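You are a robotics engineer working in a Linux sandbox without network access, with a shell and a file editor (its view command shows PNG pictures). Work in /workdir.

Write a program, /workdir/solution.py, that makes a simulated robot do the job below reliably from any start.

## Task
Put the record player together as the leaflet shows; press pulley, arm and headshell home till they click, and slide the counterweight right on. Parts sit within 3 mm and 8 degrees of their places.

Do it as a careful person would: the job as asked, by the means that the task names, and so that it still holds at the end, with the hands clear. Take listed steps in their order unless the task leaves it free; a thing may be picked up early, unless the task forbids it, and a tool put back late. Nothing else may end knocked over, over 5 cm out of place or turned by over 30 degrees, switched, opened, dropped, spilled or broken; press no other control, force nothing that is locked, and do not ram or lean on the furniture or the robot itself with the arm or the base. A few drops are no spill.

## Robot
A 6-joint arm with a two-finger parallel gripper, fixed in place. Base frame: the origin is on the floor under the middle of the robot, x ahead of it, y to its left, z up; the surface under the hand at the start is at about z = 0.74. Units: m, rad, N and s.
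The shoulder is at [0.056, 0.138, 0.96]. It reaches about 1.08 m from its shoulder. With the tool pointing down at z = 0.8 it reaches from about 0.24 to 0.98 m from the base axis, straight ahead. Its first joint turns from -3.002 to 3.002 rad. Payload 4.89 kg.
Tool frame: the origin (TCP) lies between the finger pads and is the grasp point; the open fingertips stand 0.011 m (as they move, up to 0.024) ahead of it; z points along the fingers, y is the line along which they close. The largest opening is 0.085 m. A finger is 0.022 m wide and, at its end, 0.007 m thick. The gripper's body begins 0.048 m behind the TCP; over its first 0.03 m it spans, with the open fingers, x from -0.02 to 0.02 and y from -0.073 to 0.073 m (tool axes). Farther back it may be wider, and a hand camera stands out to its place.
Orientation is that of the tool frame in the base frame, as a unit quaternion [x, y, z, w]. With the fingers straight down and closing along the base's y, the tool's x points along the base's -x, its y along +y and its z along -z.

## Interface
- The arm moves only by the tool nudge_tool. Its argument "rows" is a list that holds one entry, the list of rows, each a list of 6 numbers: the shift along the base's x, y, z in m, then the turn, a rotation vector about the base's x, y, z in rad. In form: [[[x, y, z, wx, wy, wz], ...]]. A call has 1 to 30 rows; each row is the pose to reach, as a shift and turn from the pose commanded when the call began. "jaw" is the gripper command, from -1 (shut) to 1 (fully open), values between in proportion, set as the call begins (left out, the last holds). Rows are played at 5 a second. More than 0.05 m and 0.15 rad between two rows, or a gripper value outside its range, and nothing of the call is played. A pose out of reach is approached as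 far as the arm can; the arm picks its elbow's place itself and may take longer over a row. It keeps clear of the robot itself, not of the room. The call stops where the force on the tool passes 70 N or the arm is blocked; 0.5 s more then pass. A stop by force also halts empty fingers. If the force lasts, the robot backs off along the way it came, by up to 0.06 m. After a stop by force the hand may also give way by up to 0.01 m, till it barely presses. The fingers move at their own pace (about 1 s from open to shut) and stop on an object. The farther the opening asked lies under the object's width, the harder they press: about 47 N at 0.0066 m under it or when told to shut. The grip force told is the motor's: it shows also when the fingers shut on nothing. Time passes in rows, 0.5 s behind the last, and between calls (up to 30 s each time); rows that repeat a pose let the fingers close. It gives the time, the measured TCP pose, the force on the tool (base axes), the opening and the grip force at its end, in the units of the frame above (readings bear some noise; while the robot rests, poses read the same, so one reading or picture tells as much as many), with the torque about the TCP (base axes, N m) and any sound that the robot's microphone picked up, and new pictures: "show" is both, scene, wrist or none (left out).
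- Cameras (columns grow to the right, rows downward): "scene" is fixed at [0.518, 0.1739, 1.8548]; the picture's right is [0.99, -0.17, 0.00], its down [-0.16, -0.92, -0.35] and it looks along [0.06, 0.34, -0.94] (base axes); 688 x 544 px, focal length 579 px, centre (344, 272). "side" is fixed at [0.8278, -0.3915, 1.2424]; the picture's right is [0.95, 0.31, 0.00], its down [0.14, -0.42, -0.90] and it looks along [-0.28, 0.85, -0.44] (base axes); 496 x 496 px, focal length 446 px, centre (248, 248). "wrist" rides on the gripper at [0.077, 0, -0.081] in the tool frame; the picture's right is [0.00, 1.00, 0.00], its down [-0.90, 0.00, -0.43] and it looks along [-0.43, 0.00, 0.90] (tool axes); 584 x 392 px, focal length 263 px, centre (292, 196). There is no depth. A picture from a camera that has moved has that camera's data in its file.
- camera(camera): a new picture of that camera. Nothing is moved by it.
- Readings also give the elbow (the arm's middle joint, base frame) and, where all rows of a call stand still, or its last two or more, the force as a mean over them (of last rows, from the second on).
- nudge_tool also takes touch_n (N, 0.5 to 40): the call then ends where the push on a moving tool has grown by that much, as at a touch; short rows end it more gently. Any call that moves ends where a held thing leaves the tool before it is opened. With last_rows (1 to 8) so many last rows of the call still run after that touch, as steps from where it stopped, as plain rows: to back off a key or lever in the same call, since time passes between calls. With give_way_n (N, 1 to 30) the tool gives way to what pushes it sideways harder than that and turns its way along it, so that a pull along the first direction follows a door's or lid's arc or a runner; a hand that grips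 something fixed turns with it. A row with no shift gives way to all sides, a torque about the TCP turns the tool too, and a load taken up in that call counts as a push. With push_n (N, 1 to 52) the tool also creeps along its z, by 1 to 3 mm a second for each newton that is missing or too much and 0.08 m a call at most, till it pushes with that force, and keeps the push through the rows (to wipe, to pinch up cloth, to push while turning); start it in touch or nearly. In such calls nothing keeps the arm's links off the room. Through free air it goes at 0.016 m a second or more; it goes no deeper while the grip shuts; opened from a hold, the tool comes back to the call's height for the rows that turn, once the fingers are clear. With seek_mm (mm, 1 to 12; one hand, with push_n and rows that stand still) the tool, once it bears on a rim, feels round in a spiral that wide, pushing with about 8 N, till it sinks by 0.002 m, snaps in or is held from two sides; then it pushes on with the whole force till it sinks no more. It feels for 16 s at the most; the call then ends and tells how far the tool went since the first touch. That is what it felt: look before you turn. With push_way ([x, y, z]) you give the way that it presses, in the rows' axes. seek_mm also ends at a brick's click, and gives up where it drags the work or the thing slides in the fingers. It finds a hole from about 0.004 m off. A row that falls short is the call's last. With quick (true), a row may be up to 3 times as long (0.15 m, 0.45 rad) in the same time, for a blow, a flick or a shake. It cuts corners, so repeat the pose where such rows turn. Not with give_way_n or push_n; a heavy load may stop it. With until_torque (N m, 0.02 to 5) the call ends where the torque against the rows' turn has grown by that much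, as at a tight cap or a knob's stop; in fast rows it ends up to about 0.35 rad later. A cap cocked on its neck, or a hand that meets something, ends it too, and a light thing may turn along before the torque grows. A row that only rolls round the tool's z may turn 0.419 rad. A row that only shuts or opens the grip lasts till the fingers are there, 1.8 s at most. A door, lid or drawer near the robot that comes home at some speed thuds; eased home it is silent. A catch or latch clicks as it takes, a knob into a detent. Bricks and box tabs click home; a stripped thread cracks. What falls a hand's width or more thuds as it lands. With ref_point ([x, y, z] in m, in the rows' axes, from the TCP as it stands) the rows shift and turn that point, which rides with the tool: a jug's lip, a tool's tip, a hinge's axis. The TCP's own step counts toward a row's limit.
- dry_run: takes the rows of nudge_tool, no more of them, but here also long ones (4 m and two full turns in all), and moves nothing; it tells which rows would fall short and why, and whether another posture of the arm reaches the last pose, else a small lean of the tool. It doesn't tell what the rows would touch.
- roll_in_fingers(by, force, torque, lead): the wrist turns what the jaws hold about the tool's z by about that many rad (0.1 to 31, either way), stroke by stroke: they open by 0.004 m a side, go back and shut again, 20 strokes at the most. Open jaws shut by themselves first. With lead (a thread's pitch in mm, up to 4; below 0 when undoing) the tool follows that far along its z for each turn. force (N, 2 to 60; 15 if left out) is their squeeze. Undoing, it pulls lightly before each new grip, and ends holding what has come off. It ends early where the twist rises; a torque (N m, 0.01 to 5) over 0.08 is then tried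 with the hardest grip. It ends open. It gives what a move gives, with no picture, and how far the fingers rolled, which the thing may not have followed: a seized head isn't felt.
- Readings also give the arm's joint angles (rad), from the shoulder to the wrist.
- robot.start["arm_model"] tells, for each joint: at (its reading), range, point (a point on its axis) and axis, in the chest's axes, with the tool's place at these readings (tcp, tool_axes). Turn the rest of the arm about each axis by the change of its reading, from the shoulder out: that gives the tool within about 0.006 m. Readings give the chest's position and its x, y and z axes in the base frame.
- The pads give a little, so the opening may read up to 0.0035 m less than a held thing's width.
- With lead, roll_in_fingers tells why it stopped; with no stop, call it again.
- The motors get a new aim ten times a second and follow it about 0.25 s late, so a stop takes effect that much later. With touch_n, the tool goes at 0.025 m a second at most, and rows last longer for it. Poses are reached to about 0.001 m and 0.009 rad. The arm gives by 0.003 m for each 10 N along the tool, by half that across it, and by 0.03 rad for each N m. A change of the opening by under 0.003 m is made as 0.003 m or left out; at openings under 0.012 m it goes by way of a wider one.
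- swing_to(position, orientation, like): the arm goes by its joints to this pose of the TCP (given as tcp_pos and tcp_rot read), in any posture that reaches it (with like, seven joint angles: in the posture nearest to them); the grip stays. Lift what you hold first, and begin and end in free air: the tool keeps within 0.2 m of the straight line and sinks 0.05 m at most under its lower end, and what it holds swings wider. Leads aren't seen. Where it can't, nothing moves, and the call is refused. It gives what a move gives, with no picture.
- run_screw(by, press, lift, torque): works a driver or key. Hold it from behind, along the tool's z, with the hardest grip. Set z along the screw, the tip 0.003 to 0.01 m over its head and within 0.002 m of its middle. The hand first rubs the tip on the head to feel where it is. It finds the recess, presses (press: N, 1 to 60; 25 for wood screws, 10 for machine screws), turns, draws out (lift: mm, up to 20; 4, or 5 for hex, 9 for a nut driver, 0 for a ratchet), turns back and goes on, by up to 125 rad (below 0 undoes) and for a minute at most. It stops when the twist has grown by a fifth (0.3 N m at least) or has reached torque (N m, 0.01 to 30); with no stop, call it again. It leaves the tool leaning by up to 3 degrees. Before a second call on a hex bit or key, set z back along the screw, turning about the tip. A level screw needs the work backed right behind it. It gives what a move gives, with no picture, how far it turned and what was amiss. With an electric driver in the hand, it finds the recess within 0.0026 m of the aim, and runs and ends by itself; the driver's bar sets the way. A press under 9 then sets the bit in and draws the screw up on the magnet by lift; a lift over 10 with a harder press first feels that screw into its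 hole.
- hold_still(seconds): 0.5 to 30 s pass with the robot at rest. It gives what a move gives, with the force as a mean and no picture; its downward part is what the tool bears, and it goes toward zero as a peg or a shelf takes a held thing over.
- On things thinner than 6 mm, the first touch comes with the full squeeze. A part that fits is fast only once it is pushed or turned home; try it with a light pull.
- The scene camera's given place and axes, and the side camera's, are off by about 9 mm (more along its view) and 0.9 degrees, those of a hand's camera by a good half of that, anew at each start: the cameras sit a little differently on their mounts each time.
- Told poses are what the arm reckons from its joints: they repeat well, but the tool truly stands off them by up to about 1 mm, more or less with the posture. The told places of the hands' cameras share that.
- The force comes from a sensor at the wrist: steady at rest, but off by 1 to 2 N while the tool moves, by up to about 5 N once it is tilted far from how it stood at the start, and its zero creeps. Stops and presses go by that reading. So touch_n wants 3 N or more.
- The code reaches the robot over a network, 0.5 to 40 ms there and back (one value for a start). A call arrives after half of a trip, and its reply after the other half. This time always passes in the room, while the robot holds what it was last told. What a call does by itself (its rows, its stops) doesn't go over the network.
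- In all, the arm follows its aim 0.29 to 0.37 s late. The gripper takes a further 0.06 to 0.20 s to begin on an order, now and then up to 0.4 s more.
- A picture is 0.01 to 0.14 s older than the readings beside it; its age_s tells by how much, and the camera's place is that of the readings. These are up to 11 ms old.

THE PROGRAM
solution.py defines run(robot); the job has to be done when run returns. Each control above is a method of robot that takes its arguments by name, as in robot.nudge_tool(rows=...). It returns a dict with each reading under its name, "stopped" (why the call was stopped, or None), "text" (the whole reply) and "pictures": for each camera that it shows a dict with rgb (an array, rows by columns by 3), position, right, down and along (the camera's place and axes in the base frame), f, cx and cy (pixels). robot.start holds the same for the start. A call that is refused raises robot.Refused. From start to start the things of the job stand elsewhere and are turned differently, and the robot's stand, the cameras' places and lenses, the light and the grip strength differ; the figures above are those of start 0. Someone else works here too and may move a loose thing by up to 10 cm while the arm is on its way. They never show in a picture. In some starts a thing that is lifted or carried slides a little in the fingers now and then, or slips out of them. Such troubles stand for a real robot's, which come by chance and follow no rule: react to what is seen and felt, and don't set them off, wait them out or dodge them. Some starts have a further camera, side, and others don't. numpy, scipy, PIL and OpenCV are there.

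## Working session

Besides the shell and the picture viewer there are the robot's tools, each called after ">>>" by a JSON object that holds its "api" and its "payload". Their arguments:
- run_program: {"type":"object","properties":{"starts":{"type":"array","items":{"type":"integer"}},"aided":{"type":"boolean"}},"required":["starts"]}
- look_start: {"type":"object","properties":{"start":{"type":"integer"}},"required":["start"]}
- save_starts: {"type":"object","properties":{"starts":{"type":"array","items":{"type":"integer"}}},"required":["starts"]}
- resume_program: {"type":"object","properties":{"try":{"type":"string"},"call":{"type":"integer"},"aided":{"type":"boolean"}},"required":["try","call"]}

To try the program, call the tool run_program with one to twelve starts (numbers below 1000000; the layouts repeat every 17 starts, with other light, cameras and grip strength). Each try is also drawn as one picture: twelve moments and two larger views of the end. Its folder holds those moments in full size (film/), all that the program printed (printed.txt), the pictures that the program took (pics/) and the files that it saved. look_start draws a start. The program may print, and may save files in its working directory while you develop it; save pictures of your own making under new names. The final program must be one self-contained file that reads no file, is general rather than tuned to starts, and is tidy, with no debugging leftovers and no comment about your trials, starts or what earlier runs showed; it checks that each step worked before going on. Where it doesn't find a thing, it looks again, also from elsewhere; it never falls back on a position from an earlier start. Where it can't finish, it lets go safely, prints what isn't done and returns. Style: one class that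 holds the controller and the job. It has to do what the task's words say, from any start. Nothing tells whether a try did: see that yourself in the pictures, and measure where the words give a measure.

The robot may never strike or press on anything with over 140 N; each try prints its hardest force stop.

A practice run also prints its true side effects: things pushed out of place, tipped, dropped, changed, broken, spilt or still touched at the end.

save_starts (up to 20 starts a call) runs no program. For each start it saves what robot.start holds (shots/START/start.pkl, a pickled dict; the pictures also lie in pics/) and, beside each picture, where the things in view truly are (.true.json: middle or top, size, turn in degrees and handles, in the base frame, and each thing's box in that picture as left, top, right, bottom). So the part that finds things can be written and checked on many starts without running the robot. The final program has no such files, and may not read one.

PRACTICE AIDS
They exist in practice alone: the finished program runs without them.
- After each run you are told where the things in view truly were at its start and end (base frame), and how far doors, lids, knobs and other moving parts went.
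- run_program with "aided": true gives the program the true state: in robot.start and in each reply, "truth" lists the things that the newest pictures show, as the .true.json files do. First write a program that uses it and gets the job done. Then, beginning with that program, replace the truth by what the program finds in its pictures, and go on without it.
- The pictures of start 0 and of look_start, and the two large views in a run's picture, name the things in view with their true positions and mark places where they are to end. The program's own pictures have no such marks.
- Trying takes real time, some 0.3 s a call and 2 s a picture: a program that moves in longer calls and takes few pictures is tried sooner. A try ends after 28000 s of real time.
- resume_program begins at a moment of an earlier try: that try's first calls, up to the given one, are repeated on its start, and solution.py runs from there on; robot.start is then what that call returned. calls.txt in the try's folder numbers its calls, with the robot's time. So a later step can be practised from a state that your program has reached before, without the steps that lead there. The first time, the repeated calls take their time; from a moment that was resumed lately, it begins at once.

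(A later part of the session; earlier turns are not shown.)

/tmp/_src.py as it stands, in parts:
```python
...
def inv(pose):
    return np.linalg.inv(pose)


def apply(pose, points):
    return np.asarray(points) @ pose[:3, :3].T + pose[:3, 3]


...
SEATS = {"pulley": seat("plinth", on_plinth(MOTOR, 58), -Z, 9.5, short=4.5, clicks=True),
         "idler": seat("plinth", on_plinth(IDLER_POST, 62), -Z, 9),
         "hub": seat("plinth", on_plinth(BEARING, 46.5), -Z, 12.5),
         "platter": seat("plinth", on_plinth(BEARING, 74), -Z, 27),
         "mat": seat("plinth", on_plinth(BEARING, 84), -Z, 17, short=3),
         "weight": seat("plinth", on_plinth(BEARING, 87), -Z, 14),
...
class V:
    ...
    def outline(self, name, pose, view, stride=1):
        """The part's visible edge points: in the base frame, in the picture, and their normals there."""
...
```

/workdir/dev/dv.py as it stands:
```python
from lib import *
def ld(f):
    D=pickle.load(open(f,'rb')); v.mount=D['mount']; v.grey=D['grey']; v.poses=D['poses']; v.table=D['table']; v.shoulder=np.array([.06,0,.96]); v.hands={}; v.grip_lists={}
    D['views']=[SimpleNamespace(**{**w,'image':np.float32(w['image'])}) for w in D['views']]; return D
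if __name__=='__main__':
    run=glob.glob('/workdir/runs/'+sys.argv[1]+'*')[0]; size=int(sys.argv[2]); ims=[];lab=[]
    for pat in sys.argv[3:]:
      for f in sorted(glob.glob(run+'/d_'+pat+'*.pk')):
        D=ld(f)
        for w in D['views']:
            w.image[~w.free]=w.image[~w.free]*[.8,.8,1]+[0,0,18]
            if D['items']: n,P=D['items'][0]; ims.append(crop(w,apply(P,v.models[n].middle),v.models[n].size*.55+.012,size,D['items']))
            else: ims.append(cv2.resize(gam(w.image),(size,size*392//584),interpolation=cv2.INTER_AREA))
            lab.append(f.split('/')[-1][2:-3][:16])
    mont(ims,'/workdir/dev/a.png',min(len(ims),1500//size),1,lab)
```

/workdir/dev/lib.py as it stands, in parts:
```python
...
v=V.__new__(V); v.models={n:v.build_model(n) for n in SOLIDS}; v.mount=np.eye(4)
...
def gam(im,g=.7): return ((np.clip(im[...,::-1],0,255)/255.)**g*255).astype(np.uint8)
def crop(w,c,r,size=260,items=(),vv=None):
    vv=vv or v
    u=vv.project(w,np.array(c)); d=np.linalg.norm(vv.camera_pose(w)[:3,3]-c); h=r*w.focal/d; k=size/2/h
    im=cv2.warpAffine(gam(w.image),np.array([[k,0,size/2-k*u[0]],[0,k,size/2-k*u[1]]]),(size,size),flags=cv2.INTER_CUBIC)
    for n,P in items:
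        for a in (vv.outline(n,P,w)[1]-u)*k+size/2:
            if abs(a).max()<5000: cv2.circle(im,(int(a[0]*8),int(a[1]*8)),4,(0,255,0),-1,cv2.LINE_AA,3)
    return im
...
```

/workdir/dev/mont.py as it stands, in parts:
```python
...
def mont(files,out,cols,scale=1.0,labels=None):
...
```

>>> {"api": "run_program", "payload": {"starts": [17,19,20,21,22,27], "aided": true}}

```text
start 17: the program ran to its end; ended at 670 s after 353 calls; force stops 0; side effects: none; picture: runs/011_start17/film.png
truly, at the start (base frame, m): walnut plinth middle [0.431, 0.409, 0.793], turned 29.0 degrees; spoked platter middle [0.3, 0.721, 0.775], turned -32.0 degrees; cork mat middle [0.415, 0.904, 0.771], turned -32.0 degrees; spindle hub middle [0.679, 0.576, 0.767], turned 86.0 degrees; idler wheel middle [0.675, 0.308, 0.763], turned -45.0 degrees; spindle weight middle [0.891, 0.414, 0.762], turned 151.0 degrees; counterweight middle [0.838, 0.364, 0.766], turned -45.0 degrees; motor pulley middle [0.558, 0.175, 0.747], turned 70.0 degrees; pickup arm middle [0.855, 0.191, 0.752], turned -22.0 degrees; headshell middle [0.732, 0.248, 0.759], turned -45.0 degrees
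truly, at the end (base frame, m): walnut plinth middle [0.431, 0.409, 0.793], turned 29.0 degrees; spoked platter middle [0.396, 0.39, 0.819], turned -151.0 degrees; cork mat middle [0.396, 0.39, 0.825], turned -61.0 degrees; spindle hub middle [0.396, 0.39, 0.813], turned 55.0 degrees; idler wheel middle [0.356, 0.402, 0.806], turned -75.0 degrees; spindle weight middle [0.396, 0.39, 0.844], turned 17.0 degrees; counterweight middle [0.484, 0.539, 0.844], turned 29.0 degrees; motor pulley middle [0.33, 0.41, 0.805], turned 99.0 degrees; pickup arm middle [0.517, 0.477, 0.834], turned 28.0 degrees; headshell middle [0.576, 0.383, 0.841], turned 28.0 degrees
Trying the weight again: the fingers did not close on the weight as they should.

start 19: the program ran to its end; ended at 687 s after 343 calls; force stops 0; side effects: none; picture: runs/011_start19/film.png
truly, at the start (base frame, m): walnut plinth middle [0.533, 0.046, 0.793], turned 94.0 degrees; spoked platter middle [0.573, 0.368, 0.775], turned -96.0 degrees; cork mat middle [0.788, 0.345, 0.771], turned -96.0 degrees; spindle hub middle [0.836, 0.072, 0.767], turned -91.0 degrees; idler wheel middle [0.62, -0.25, 0.763], turned -98.0 degrees; spindle weight middle [0.815, -0.271, 0.767], turned 135.0 degrees; counterweight middle [0.764, -0.344, 0.766], turned -98.0 degrees; motor pulley middle [0.449, -0.206, 0.747], turned 9.0 degrees; pickup arm middle [0.63, -0.447, 0.761], turned 172.0 degrees; headshell middle [0.608, -0.33, 0.759], turned -98.0 degrees; peg stand middle [0.68, 0.357, 0.76], turned -96.0 degrees
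truly, at the end (base frame, m): walnut plinth middle [0.533, 0.046, 0.793], turned 94.0 degrees; spoked platter middle [0.535, 0.006, 0.819], turned -176.0 degrees; cork mat middle [0.535, 0.006, 0.825], turned -176.0 degrees; spindle hub middle [0.535, 0.006, 0.813], turned -57.0 degrees; idler wheel middle [0.508, -0.025, 0.806], turned -8.0 degrees; spindle weight middle [0.535, 0.006, 0.844], turned 154.0 degrees; counterweight middle [0.438, 0.148, 0.844], turned 93.0 degrees; motor pulley middle [0.49, -0.046, 0.805], turned 59.0 degrees; pickup arm middle [0.508, 0.152, 0.834], turned 93.0 degrees; headshell middle [0.618, 0.166, 0.841], turned 93.0 degrees

start 20: the program ran to its end; ended at 3566 s after 1390 calls; force stops 0; side effects: none; picture: runs/011_start20/film.png
truly, at the start (base frame, m): walnut plinth middle [0.584, -0.01, 0.793], turned 6.0 degrees; spoked platter middle [0.643, 0.294, 0.775], turned -84.0 degrees; cork mat middle [0.858, 0.318, 0.771], turned -84.0 degrees; spindle hub middle [0.842, -0.388, 0.767], turned 158.0 degrees; idler wheel middle [0.591, -0.286, 0.763], turned -97.0 degrees; spindle weight middle [0.716, -0.202, 0.757], turned 44.0 degrees; counterweight middle [0.736, -0.378, 0.766], turned -97.0 degrees; motor pulley middle [0.536, -0.25, 0.757], turned 7.0 degrees; pickup arm middle [0.663, -0.46, 0.758], turned -87.0 degrees; headshell middle [0.579, -0.367, 0.759], turned -97.0 degrees; peg stand middle [0.751, 0.306, 0.76], turned -84.0 degrees
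truly, at the end (base frame, m): walnut plinth middle [0.584, -0.01, 0.793], turned 6.0 degrees; spoked platter middle [0.544, -0.013, 0.819], turned -174.0 degrees; cork mat middle [0.544, -0.013, 0.825], turned -174.0 degrees; spindle hub middle [0.544, -0.014, 0.813], turned 164.0 degrees; idler wheel middle [0.512, 0.012, 0.806], turned -96.0 degrees; spindle weight middle [0.545, -0.013, 0.844], turned 50.0 degrees; counterweight middle [0.736, -0.378, 0.766], turned -97.0 degrees; motor pulley middle [0.491, 0.03, 0.805], turned 43.0 degrees; pickup arm middle [0.638, 0.024, 0.807], turned -169.0 degrees; headshell middle [0.579, -0.367, 0.759], turned -97.0 degrees
Trying the arm again: the arm is not to be seen.
Trying the arm again: the arm is not to be seen.
Trying the arm again: the arm is not to be seen.
Trying the arm again: the arm is not to be seen.
Trying the arm again: the arm is not to be seen.
Trying the arm again: the arm is not to be seen.
Trying the arm again: the arm is not to be seen.
Trying the arm again: the arm is not to be seen.
Trying the arm again: the arm is not to be seen.

start 21: the program ran to its end; ended at 2651 s after 1069 calls; force stops 0; side effects: none; picture: runs/011_start21/film.png
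truly, at the start (base frame, m): walnut plinth middle [0.589, -0.086, 0.793], turned -164.0 degrees; spoked platter middle [0.548, 0.2, 0.775], turned -82.0 degrees; cork mat middle [0.762, 0.23, 0.771], turned -82.0 degrees; spindle hub middle [0.707, -0.378, 0.777], turned -103.0 degrees; idler wheel middle [0.628, -0.352, 0.763], turned -87.0 degrees; spindle weight middle [0.808, -0.317, 0.767], turned -101.0 degrees; counterweight middle [0.786, -0.42, 0.766], turned -87.0 degrees; motor pulley middle [0.346, -0.296, 0.747], turned -156.0 degrees; pickup arm middle [0.791, -0.562, 0.754], turned -19.0 degrees; headshell middle [0.63, -0.434, 0.759], turned -87.0 degrees; parts board middle [0.686, -0.425, 0.762], turned -87.0 degrees
truly, at the end (base frame, m): walnut plinth middle [0.589, -0.086, 0.793], turned -164.0 degrees; spoked platter middle [0.627, -0.075, 0.819], turned -74.0 degrees; cork mat middle [0.627, -0.075, 0.825], turned -74.0 degrees; spindle hub middle [0.627, -0.075, 0.813], turned -57.0 degrees; idler wheel middle [0.664, -0.094, 0.806], turned -67.0 degrees; spindle weight middle [0.627, -0.075, 0.844], turned -80.0 degrees; counterweight middle [0.786, -0.42, 0.766], turned -87.0 degrees; motor pulley middle [0.688, -0.108, 0.805], turned -125.0 degrees; pickup arm middle [0.491, -0.133, 0.834], turned -164.0 degrees; headshell middle [0.63, -0.434, 0.759], turned -87.0 degrees; peg stand middle [0.654, 0.215, 0.76], turned -82.0 degrees
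Trying the arm again: the fingers met something on their way to the arm.
Trying the arm again: the fingers met something on their way to the arm.
Trying the arm again: the fingers met something on their way to the arm.
Trying the arm again: the fingers met something on their way to the arm.
Trying the arm again: the arm slipped out of the fingers.
Trying the arm again: the arm is not to be seen.
Trying the arm again: the arm is not to be seen.
Trying the arm again: the arm is not to be seen.
Trying the arm again: the arm is not to be seen.
Trying the arm again: the arm is not to be seen.

start 22: the program crashed; ended at 1165 s after 608 calls; force stops 0; side effects: none; picture: runs/011_start22/film.png
truly, at the start (base frame, m): walnut plinth middle [0.43, 0.436, 0.793], turned -121.0 degrees; spoked platter middle [0.115, 0.648, 0.775], turned -43.0 degrees; cork mat middle [0.263, 0.805, 0.771], turned -43.0 degrees; spindle hub middle [0.724, 0.326, 0.777], turned 138.0 degrees; idler wheel middle [0.623, 0.28, 0.763], turned -55.0 degrees; spindle weight middle [0.688, 0.522, 0.757], turned -87.0 degrees; counterweight middle [0.794, 0.307, 0.766], turned -55.0 degrees; motor pulley middle [0.549, 0.306, 0.747], turned -75.0 degrees; pickup arm middle [0.809, 0.176, 0.754], turned -31.0 degrees; headshell middle [0.668, 0.212, 0.759], turned -55.0 degrees; peg stand middle [0.189, 0.727, 0.76], turned -43.0 degrees
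truly, at the end (base frame, m): walnut plinth middle [0.43, 0.436, 0.793], turned -121.0 degrees; spoked platter middle [0.115, 0.648, 0.775], turned -43.0 degrees; cork mat middle [0.263, 0.805, 0.771], turned -43.0 degrees; spindle hub middle [0.724, 0.326, 0.777], turned 138.0 degrees; idler wheel middle [0.623, 0.28, 0.763], turned -55.0 degrees; spindle weight middle [0.688, 0.522, 0.757], turned -87.0 degrees; counterweight middle [0.794, 0.307, 0.766], turned -55.0 degrees; motor pulley middle [0.517, 0.486, 0.805], turned -88.0 degrees; pickup arm middle [0.809, 0.176, 0.754], turned -31.0 degrees; headshell middle [0.668, 0.212, 0.759], turned -55.0 degrees; peg stand middle [0.189, 0.727, 0.76], turned -43.0 degrees
Trying the idler again: a move was stopped: it fell short.
Trying the idler again: a move was stopped: it fell short.
Trying the idler again: a move was stopped: it fell short.
Trying the idler again: a move was stopped: it fell short.
Trying the idler again: a move was stopped: it fell short.
Trying the idler again: a move was stopped: it fell short.
Trying the idler again: a move was stopped: it fell short.
Trying the idler again: a move was stopped: it fell short.
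Trying the idler again: a move was stopped: it fell short.
Trying the idler again: a move was stopped: it fell short.
Traceback (most recent call last):
  File "solution.py", line 1439, in run
    try: d.assemble()
         ~~~~~~~~~~^^
  File "solution.py", line 1369, in assemble
    self.travel(self.within_reach(shift(0.4, 0.1, 1.1) @ DOWN))
    ~~~~~~~~~~~^^^^^^^^^^^^^^^^^^^^^^^^^^^^^^^^^^^^^^^^^^^^^^^^
  File "solution.py", line 965, in travel
    self.move(path[0], *path, path[-1], goal)
    ~~~~~~~~~^^^^^^^^^^^^^^^^^^^^^^^^^^^^^^^^
  File "solution.py", line 940, in move
    raise Setback(f"a move was stopped: {why}")
<run_path>.Setback: a move was stopped: it fell short

start 27: the program crashed; ended at 247 s after 131 calls; force stops 0; side effects: none; picture: runs/011_start27/film.png
truly, at the start (base frame, m): walnut plinth middle [0.463, 0.424, 0.793], turned -132.0 degrees; spoked platter middle [0.217, 0.606, 0.775], turned -29.0 degrees; cork mat middle [0.321, 0.796, 0.771], turned -29.0 degrees; spindle hub middle [0.641, 0.058, 0.777], turned -169.0 degrees; idler wheel middle [0.595, 0.184, 0.763], turned -35.0 degrees; spindle weight middle [0.729, 0.492, 0.757], turned 57.0 degrees; counterweight middle [0.745, 0.268, 0.766], turned -35.0 degrees; motor pulley middle [0.512, 0.159, 0.747], turned 55.0 degrees; pickup arm middle [0.774, 0.232, 0.76], turned 56.0 degrees; headshell middle [0.661, 0.136, 0.759], turned -35.0 degrees; parts board middle [0.688, 0.186, 0.762], turned -35.0 degrees
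truly, at the end (base frame, m): walnut plinth middle [0.463, 0.424, 0.793], turned -132.0 degrees; spoked platter middle [0.217, 0.606, 0.775], turned -29.0 degrees; cork mat middle [0.321, 0.796, 0.771], turned -29.0 degrees; spindle hub middle [0.641, 0.058, 0.777], turned -169.0 degrees; idler wheel middle [0.595, 0.184, 0.763], turned -35.0 degrees; spindle weight middle [0.729, 0.492, 0.757], turned 57.0 degrees; counterweight middle [0.745, 0.268, 0.766], turned -35.0 degrees; motor pulley middle [0.512, 0.159, 0.747], turned 55.0 degrees; pickup arm middle [0.774, 0.232, 0.76], turned 56.0 degrees; headshell middle [0.661, 0.136, 0.759], turned -35.0 degrees; peg stand middle [0.269, 0.701, 0.76], turned -29.0 degrees
Trying the pulley again: a move was stopped: it fell short.
Trying the pulley again: a move was stopped: it fell short.
Trying the pulley again: a move was stopped: it fell short.
Trying the pulley again: a move was stopped: it fell short.
Trying the pulley again: a move was stopped: it fell short.
Trying the pulley again: a move was stopped: it fell short.
Trying the pulley again: a move was stopped: it fell short.
Trying the pulley again: a move was stopped: it fell short.
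Trying the pulley again: a move was stopped: it fell short.
Trying the pulley again: a move was stopped: it fell short.
Traceback (most recent call last):
  File "solution.py", line 1439, in run
    try: d.assemble()
         ~~~~~~~~~~^^
  File "solution.py", line 1369, in assemble
    self.travel(self.within_reach(shift(0.4, 0.1, 1.1) @ DOWN))
    ~~~~~~~~~~~^^^^^^^^^^^^^^^^^^^^^^^^^^^^^^^^^^^^^^^^^^^^^^^^
  File "solution.py", line 965, in travel
    self.move(path[0], *path, path[-1], goal)
    ~~~~~~~~~^^^^^^^^^^^^^^^^^^^^^^^^^^^^^^^^
  File "solution.py", line 940, in move
    raise Setback(f"a move was stopped: {why}")
<run_path>.Setback: a move was stopped: it fell short
```

```bash
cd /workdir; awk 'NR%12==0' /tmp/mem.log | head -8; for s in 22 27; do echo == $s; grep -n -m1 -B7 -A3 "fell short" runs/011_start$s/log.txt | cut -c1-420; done
```

```text
03:55:45 2741 13 14 14 4 3 442 4 3 451 14 4 3 417 15 4 3 441 15 4 3 442 15 4 3 451 
03:59:45 1411 13 15 15 4 3 209 4 3 209 14 4 3 381 15 4 3 209 15 4 3 270 
04:03:45 1522 13 15 4 3 211 14 4 3 381 15 4 3 399 15 4 3 367 
04:07:46 864 13 15 15 4 3 365 15 4 3 272 
04:11:46 883 13 15 4 3 253 15 4 3 392 
04:15:47 870 13 15 4 3 245 15 4 3 384 
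04:19:47 831 13 15 4 3 211 15 4 3 392 
04:23:47 971 13 15 4 3 375 15 4 3 376 
== 22
21-#124 t305 inspect idler 0.39 [255.6 843.5 782.4] up [-0.48, -0.23, 0.85] truth d[-367.4  563.5   19.4] tilt 0
22-#149 t349 survey 0
23-#155 t362 inspect idler 0.31 [ 72.9 646.1 782.3] up [-0.22, -0.03, 0.97] truth d[-550.1  366.1   19.3] tilt 0
24-#161 t370 inspect idler 0.38 [113.2 688.7 779.4] up [-0.3, -0.09, 0.95] truth d[-509.8  408.7   16.4] tilt 0
25-#167 t379 inspect idler 0.16 [ 88.6 296.4 752.3] up [-0.26, 0.01, 0.96] truth d[-534.4   16.4  -10.7] tilt 0
26-#173 t387 inspect idler 0.16 [ 86.4 300.6 752.4] up [-0.36, 0.12, 0.93] truth d[-536.6   20.6  -10.6] tilt 0
27-  #174 t389 {} n19 p[ 66.  321.1 887.1] F[-0.4 -0.3  0.4] w85.1 out of reach, approached as far as the arm can: row 2 (row 2: the arm would meet the robot's body; short by 0.009 m and 0.0 rad)
28:#174 t389 SETBACK a move was stopped: it fell short
29-  #175 t390 {} n1 p[ 66.1 321.3 887. ] F[-0.3 -0.2  0.4] w85.1 out of reach, approached as far as the arm can: row 1 (row 1: the arm would meet the robot's body; short by 0.02 m and 0.0 rad)
30-#182 t400 inspect idler 0.28 [ 73.4 645.8 784. ] up [-0.36, 0.14, 0.92] truth d[-549.6  365.8   21. ] tilt 0
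31-#214 t456 survey 0
== 27
1-#25 t45 survey 0
2-#39 t95 stock [-0.9  3.5 -5.3  0.3 -0.3 -0.1] 0.7401500346869075 ['plinth', 'leaflet', 'tray', 'platter', 'mat', 'weight', 'hub', 'idler', 'arm', 'counterweight', 'headshell', 'pulley']
3-#47 t140 inspect pulley 0.23 [ 90.1 327.2 747.1] up [-1.0, 0.0, 0.0] truth d[-421.9  168.2    0.1] tilt 90
4-  #48 t141 {} n13 p[ 74.1 326.3 894.5] F[-0.1  0.2 -0.5] w85.2 out of reach, approached as far as the arm can: row 3 (row 3: the arm would meet the robot's body; short by 0.009 m and 0.0 rad)
5:#48 t141 SETBACK a move was stopped: it fell short
6-  #49 t142 {} n1 p[ 74.1 326.3 894.4] F[ 0.   0.1 -0.4] w85.2 out of reach, approached as far as the arm can: row 1 (row 1: the arm would meet the robot's body; short by 0.02 m and 0.0 rad)
7-#56 t151 inspect pulley 0.22 [ 72.1 345.2 747.1] up [-1.0, -0.0, -0.0] truth d[-439.9  186.2    0.1] tilt 90
8-  #57 t153 {} n13 p[ 73.7 325.6 894.2] F[ 0.  -0.1  0. ] w85.2 out of reach, approached as far as the arm can: row 3 (row 3: the arm would meet the robot's body; short by 0.009 m and 0.0 rad)
```

```bash
cd /workdir; for s in 20 21; do echo == $s; grep -A200 -m1 "inspect arm" runs/011_start$s/log.txt | grep -v "survey" | head -$((s==20?16:34)) | sed 's/  */ /g' | cut -c1-200; done
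```

```text
== 20
#225 t469 inspect arm 0.84 [ 660.7 -460.1 758.2] up [0.99, 0.1, 0.03] truth d[-2.3 -0.1 0.2] tilt 90
#225 t469 plan arm cost 2.7 slants 43 45 w9 o19 r25 seat 1 1s
#232 t484 creep short -0.4 [ 0.9 3. -0.9]
#234 t487 pick arm [0. 0. 0. 0. 0. 0.] l 0.85 w 9.9
#239 t498 inhand 0.43 [-0.6 0.3 0. -0. 0.5 -0.2] tool-frame err was[-1. -1.1 0.1] now[-1.5 -0.7 0.4] tilt 2 est 0
#239 t498 base plinth 0.73 [-0.3 -0.1 0.8 -0. 0. 0.1]
#242 t504 creep short 16.1 [-0.5 -1.7 3.6]
 #243 t512 {'push_n': 10, 'seek_mm': 3} n3 p[692.1 100.7 860.5] F[-1.7 -2. 2.7] w9.7 the tool went since the first touch: [-0.0035, 0.0015, -0.01] | stopped in row 3: it sank and bears again, or is he
 #244 t514 {'seconds': 1.0} n0 p[692.1 100.8 860.6] F[-0.6 -2.1 3.3] w9.7 
#254 t530 inspect arm 0.30 [662.1 39.8 800.1] up [0.99, -0.03, -0.15] truth d[24.1 15.8 -6.9] tilt 178
#294 t648 inspect arm 0.30 [748.7 -21.4 761.7] up [-0.14, -0.04, 0.99] truth d[110.7 -45.4 -45.3] tilt 178
#300 t660 inspect arm 0.30 [748.8 3.2 757.3] up [0.0, 0.0, 1.0] truth d[110.8 -20.8 -49.7] tilt 178
#306 t671 inspect arm 0.28 [754.1 -29.3 757.9] up [-0.0, 0.0, 1.0] truth d[116.1 -53.3 -49.1] tilt 178
#336 t754 inspect arm 0.27 [733.1 -13.2 787.2] up [-0.98, 0.0, -0.19] truth d[ 95.1 -37.2 -19.8] tilt 178
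#342 t765 inspect arm 0.24 [734. -19.7 782.8] up [-0.99, -0.01, 0.16] truth d[ 96. -43.7 -24.2] tilt 178
#374 t849 inspect arm 0.31 [746.4 25.3 760.5] up [-0.11, 0.01, 0.99] truth d[108.4 1.3 -46.5] tilt 178
== 21
#230 t456 inspect arm 0.89 [ 790.4 -560.6 754.2] up [1.0, -0.04, 0.01] truth d[-0.6 1.4 0.2] tilt 90
#230 t456 plan arm cost 3.1 slants 44 44 w8 o14 r24 seat 1 1s
#237 t470 creep short 6.4 [ 0.4 -4.9 1.6]
#238 t471 pick arm [0. 0. 0. 0. 0. 0.] l 0.95 w 14.4
#238 t471 SETBACK the fingers met something on their way to the arm
#244 t481 inspect arm 0.88 [ 790.4 -560.5 754.8] up [1.0, -0.04, 0.02] truth d[-0.6 1.5 0.8] tilt 90
#244 t481 plan arm cost 3.0 slants 43 44 w8 o14 r24 seat 1 1s
#251 t495 creep short 4.6 [-0.1 -4.3 1.7]
#252 t496 pick arm [0. 0. 0. 0. 0. 0.] l 0.93 w 13.6
#252 t496 SETBACK the fingers met something on their way to the arm
#258 t506 inspect arm 0.88 [ 790.5 -560.6 754.8] up [1.0, -0.04, 0.0] truth d[-0.5 1.4 0.8] tilt 90
#258 t506 plan arm cost 3.1 slants 44 44 w8 o14 r24 seat 1 1s
#265 t520 creep short 6.8 [ 0.2 -3.7 1.7]
#266 t521 pick arm [0. 0. 0. 0. 0. 0.] l 0.95 w 14.1
#266 t521 SETBACK the fingers met something on their way to the arm
#272 t530 inspect arm 0.90 [ 790.3 -560.6 754.6] up [1.0, -0.04, 0.01] truth d[-0.7 1.4 0.6] tilt 90
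#272 t530 plan arm cost 3.1 slants 44 44 w8 o14 r24 seat 1 1s
#279 t544 creep short 6.0 [ 0.6 -4.9 1.6]
#280 t546 pick arm [0. 0. 0. 0. 0. 0.] l 0.93 w 14.4
#280 t546 SETBACK the fingers met something on their way to the arm
#286 t555 inspect arm 0.89 [ 790.4 -560.7 754.4] up [1.0, -0.04, 0.02] truth d[-0.6 0.3 0.4] tilt 90
#286 t555 plan arm cost 3.0 slants 43 44 w8 o14 r24 seat 1 1s
#293 t569 creep short 0.4 [ 1.6 -4.5 4.1]
#295 t572 pick arm [0. 0. 0. 0. 0. 0.] l 0.94 w 8.0
#300 t580 inhand 0.68 [-0.5 -0.7 -0.3 -0. -0.1 0.1] tool-frame err was[-0.7 0.4 0.1] now[-1.2 -0.3 -0.2] tilt 2 est 1
#300 t580 base plinth 0.64 [-0.5 1.4 -0.3 0. -0. 0.4]
#303 t587 creep short 14.1 [-0.4 -1.1 -1. ]
 #304 t594 {'push_n': 10, 'seek_mm': 3} n3 p[ 474.5 -150.1 863.1] F[-1.4 -0.7 0.8] w0.0 the tool went since the first touch: [-0.0035, -0.0027, 0.0024] | stopped in row 3: the held thing left the tool
 #305 t596 {'seconds': 1.0} n0 p[ 474.5 -150.1 863. ] F[-1.1 -1.2 0.5] w0.0 
#305 t596 SETBACK the arm slipped out of the fingers
#313 t610 inspect arm 0.45 [ 506.8 -123.3 805.7] up [0.09, 0.03, 1.0] truth d[ 15.8 9.7 -28.3] tilt 1
#327 t657 inspect arm 0.28 [ 655.6 -315.9 750.8] up [-0.99, 0.0, -0.12] truth d[ 164.6 -182.9 -83.2] tilt 1
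#360 t748 inspect arm 0.26 [729.6 -9.4 807.1] up [0.12, 0.01, 0.99] truth d[238.6 123.6 -26.9] tilt 1
#366 t760 inspect arm 0.29 [743.4 -27.1 762.1] up [-0.0, -0.0, 1.0] truth d[252.4 105.9 -71.9] tilt 1
```

```bash
cd /workdir; for s in 17 19; do echo == $s; grep -A12 -m1 "inspect arm" runs/011_start$s/log.txt | grep -v "survey" | sed 's/  */ /g' | cut -c1-170; done; cd dev; export OMP_NUM_THREADS=1 OPENBLAS_NUM_THREADS=1; cat > /tmp/a.py <<'E'
import sys; sys.path.insert(0,'/workdir/dev')
from dv import *
ims=[];lab=[]
for s in(17,19,20,21):
    f=sorted(glob.glob('/workdir/runs/011_start%d/d_*hand_arm.pk'%s))[0]
    D=ld(f); w=D['views'][0]; n,P=D['items'][0]
    im=cv2.resize(gam(w.image),None,fx=1.28,fy=1.28,interpolation=cv2.INTER_CUBIC)
    for a in (v.outline(n,P,w)[1]+.5)*1.28-.5: cv2.circle(im,(int(a[0]*8),int(a[1]*8)),5,(0,255,0),-1,cv2.LINE_AA,3)
    ims.append(im); lab.append(s); print(s,inv(D['grip'])[:3].round(3).tolist())
mont(ims,'/workdir/dev/a.png',2,1,lab)
E
python3 /tmp/a.py
```

```text
== 17
#257 t493 inspect arm 0.92 [855.1 190.3 753.3] up [1.0, 0.05, -0.06] truth d[ 0.1 -0.7 1.3] tilt 94
#257 t493 plan arm cost 3.2 slants 48 45 w9 o15 r25 seat 1 2s
#264 t508 creep short 0.4 [-0.9 0.1 0.8]
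#266 t511 pick arm [0. 0. 0. 0. 0. 0.] l 0.88 w 10.1
#271 t521 inhand 0.43 [-0.6 0.4 0.1 0. 0.5 -0. ] tool-frame err was[ 0.1 -0.6 -1.3] now[-0.4 -0.2 -0.9] tilt 0 est 1
#271 t521 base plinth 0.76 [ 0.5 0.3 0.8 -0. 0. -0.1]
#274 t529 creep short 4.4 [ 0.1 -0.2 0.9]
#280 t542 creep short 6.2 [-0.5 1.1 -0.2]
 #281 t544 {'push_n': 15} n8 p[501.1 510.4 880. ] F[-4.8 1.5 16.4] w0.0 
 #282 t546 {'push_n': 28} n8 p[501.1 510.5 879.9] F[-4.3 -0.3 26.9] w0.0 
 #283 t548 {'push_n': 40} n8 p[500.3 510.5 878.9] F[-9. -2.3 39.8] w0.0 heard: snap
#292 t560 inspect arm 0.97 [517.8 476.8 835.2] up [0.0, -0.0, 1.0] truth d[ 0.8 -0.2 1.2] tilt 0 misfit [-0.7 0.7 0.1]
#297 t568 inspect counterweight 0.88 [838.1 364.3 767.3] up [-0.0, -1.0, 0.0] truth d[0.1 0.3 1.3] tilt 90
== 19
#225 t445 inspect arm 0.83 [ 628.9 -446. 761.6] up [1.0, 0.04, 0.03] truth d[-1.1 1. 0.6] tilt 90
#225 t445 plan arm cost 2.7 slants 28 60 w9 o19 r25 seat 1 1s
#232 t459 creep short 0.5 [-0.1 -0.4 1.2]
#234 t461 pick arm [0. 0. 0. 0. 0. 0.] l 0.85 w 10.1
#240 t476 inhand 0.94 [ 0.3 -0.9 0.3 -0. 0.3 -0.1] tool-frame err was[ 0.7 0.7 -1.1] now[ 1.1 -0.2 -1. ] tilt 0 est 0
#240 t476 base plinth 0.53 [ 3.6 0.8 -1.2 -0. -0. 0.4]
#243 t482 creep short 15.7 [-0.3 -0.8 1.6]
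 #244 t494 {'push_n': 10, 'seek_mm': 3} n3 p[426. 164.5 853.4] F[-0.8 -1.3 4.2] w10.1 the tool went since the first touch: [-0.0026, -0.002, -0.0025] | stopped in row 3: 
 #245 t495 {'seconds': 1.0} n0 p[426. 164.4 853.5] F[-1.1 -1. 4.3] w10.1 
#253 t515 creep short 7.5 [-0.1 -0.6 0.8]
 #254 t517 {'push_n': 15} n8 p[469.4 150.2 880.3] F[-6.3 -1.8 14.9] w0.0 
 #255 t519 {'push_n': 28} n8 p[469.4 149.9 880.1] F[-8.5 -0.6 27.4] w0.0 
 #256 t521 {'push_n': 40} n8 p[468.5 150.1 878.7] F[-13.3 -2.9 41.3] w0.0 heard: snap
17 [[-0.004, 1.0, -0.002, -0.041], [0.707, 0.001, -0.707, 0.0], [-0.707, -0.005, -0.707, 0.021]]
19 [[-0.009, -1.0, 0.003, 0.042], [-0.496, 0.008, 0.868, -0.001], [-0.868, 0.007, -0.496, 0.022]]
20 [[-0.007, 1.0, -0.007, -0.041], [0.706, -0.0, -0.709, 0.0], [-0.708, -0.01, -0.706, 0.021]]
21 [[0.002, -1.0, -0.001, -0.027], [-0.708, -0.002, 0.706, -0.001], [-0.706, -0.001, -0.708, 0.023]]
```

View /workdir/dev/a.png

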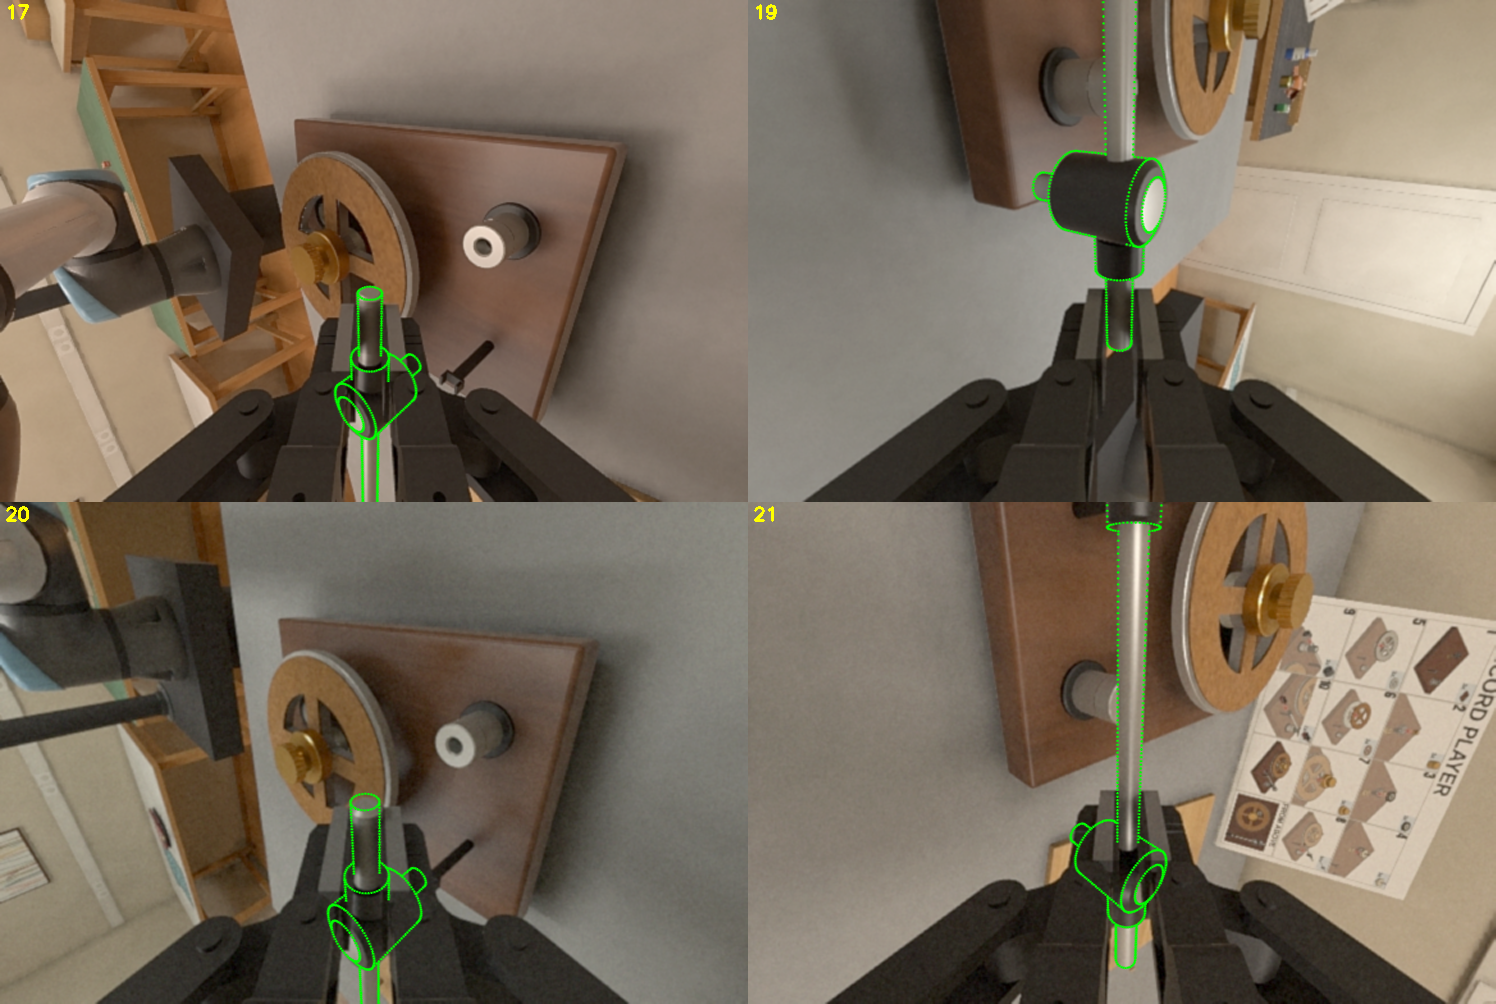

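```bash
cd /workdir/dev; export OMP_NUM_THREADS=1 OPENBLAS_NUM_THREADS=1; cat > /tmp/a.py <<'E'
import sys; sys.path.insert(0,'/workdir/dev')
from dv import *
ims=[];lab=[]
v.done=list(SEATS)[:6]
for s,c in((19,240),(20,239),(21,300)):
    D=ld('/workdir/runs/011_start%d/d_%d_base_plinth.pk'%(s,c)); n,P=D['items'][0]
    for w in D['views']:
        w.image[~w.free]=w.image[~w.free]*[.8,.8,1]+[0,0,25]
        ims.append(crop(w,apply(P,[.108,.055,.07]),.06,480,D['items'])); lab.append(s)
mont(ims,'/workdir/dev/a.png',3,1,lab)
E
python3 /tmp/a.py
```

```text
(no output)
```

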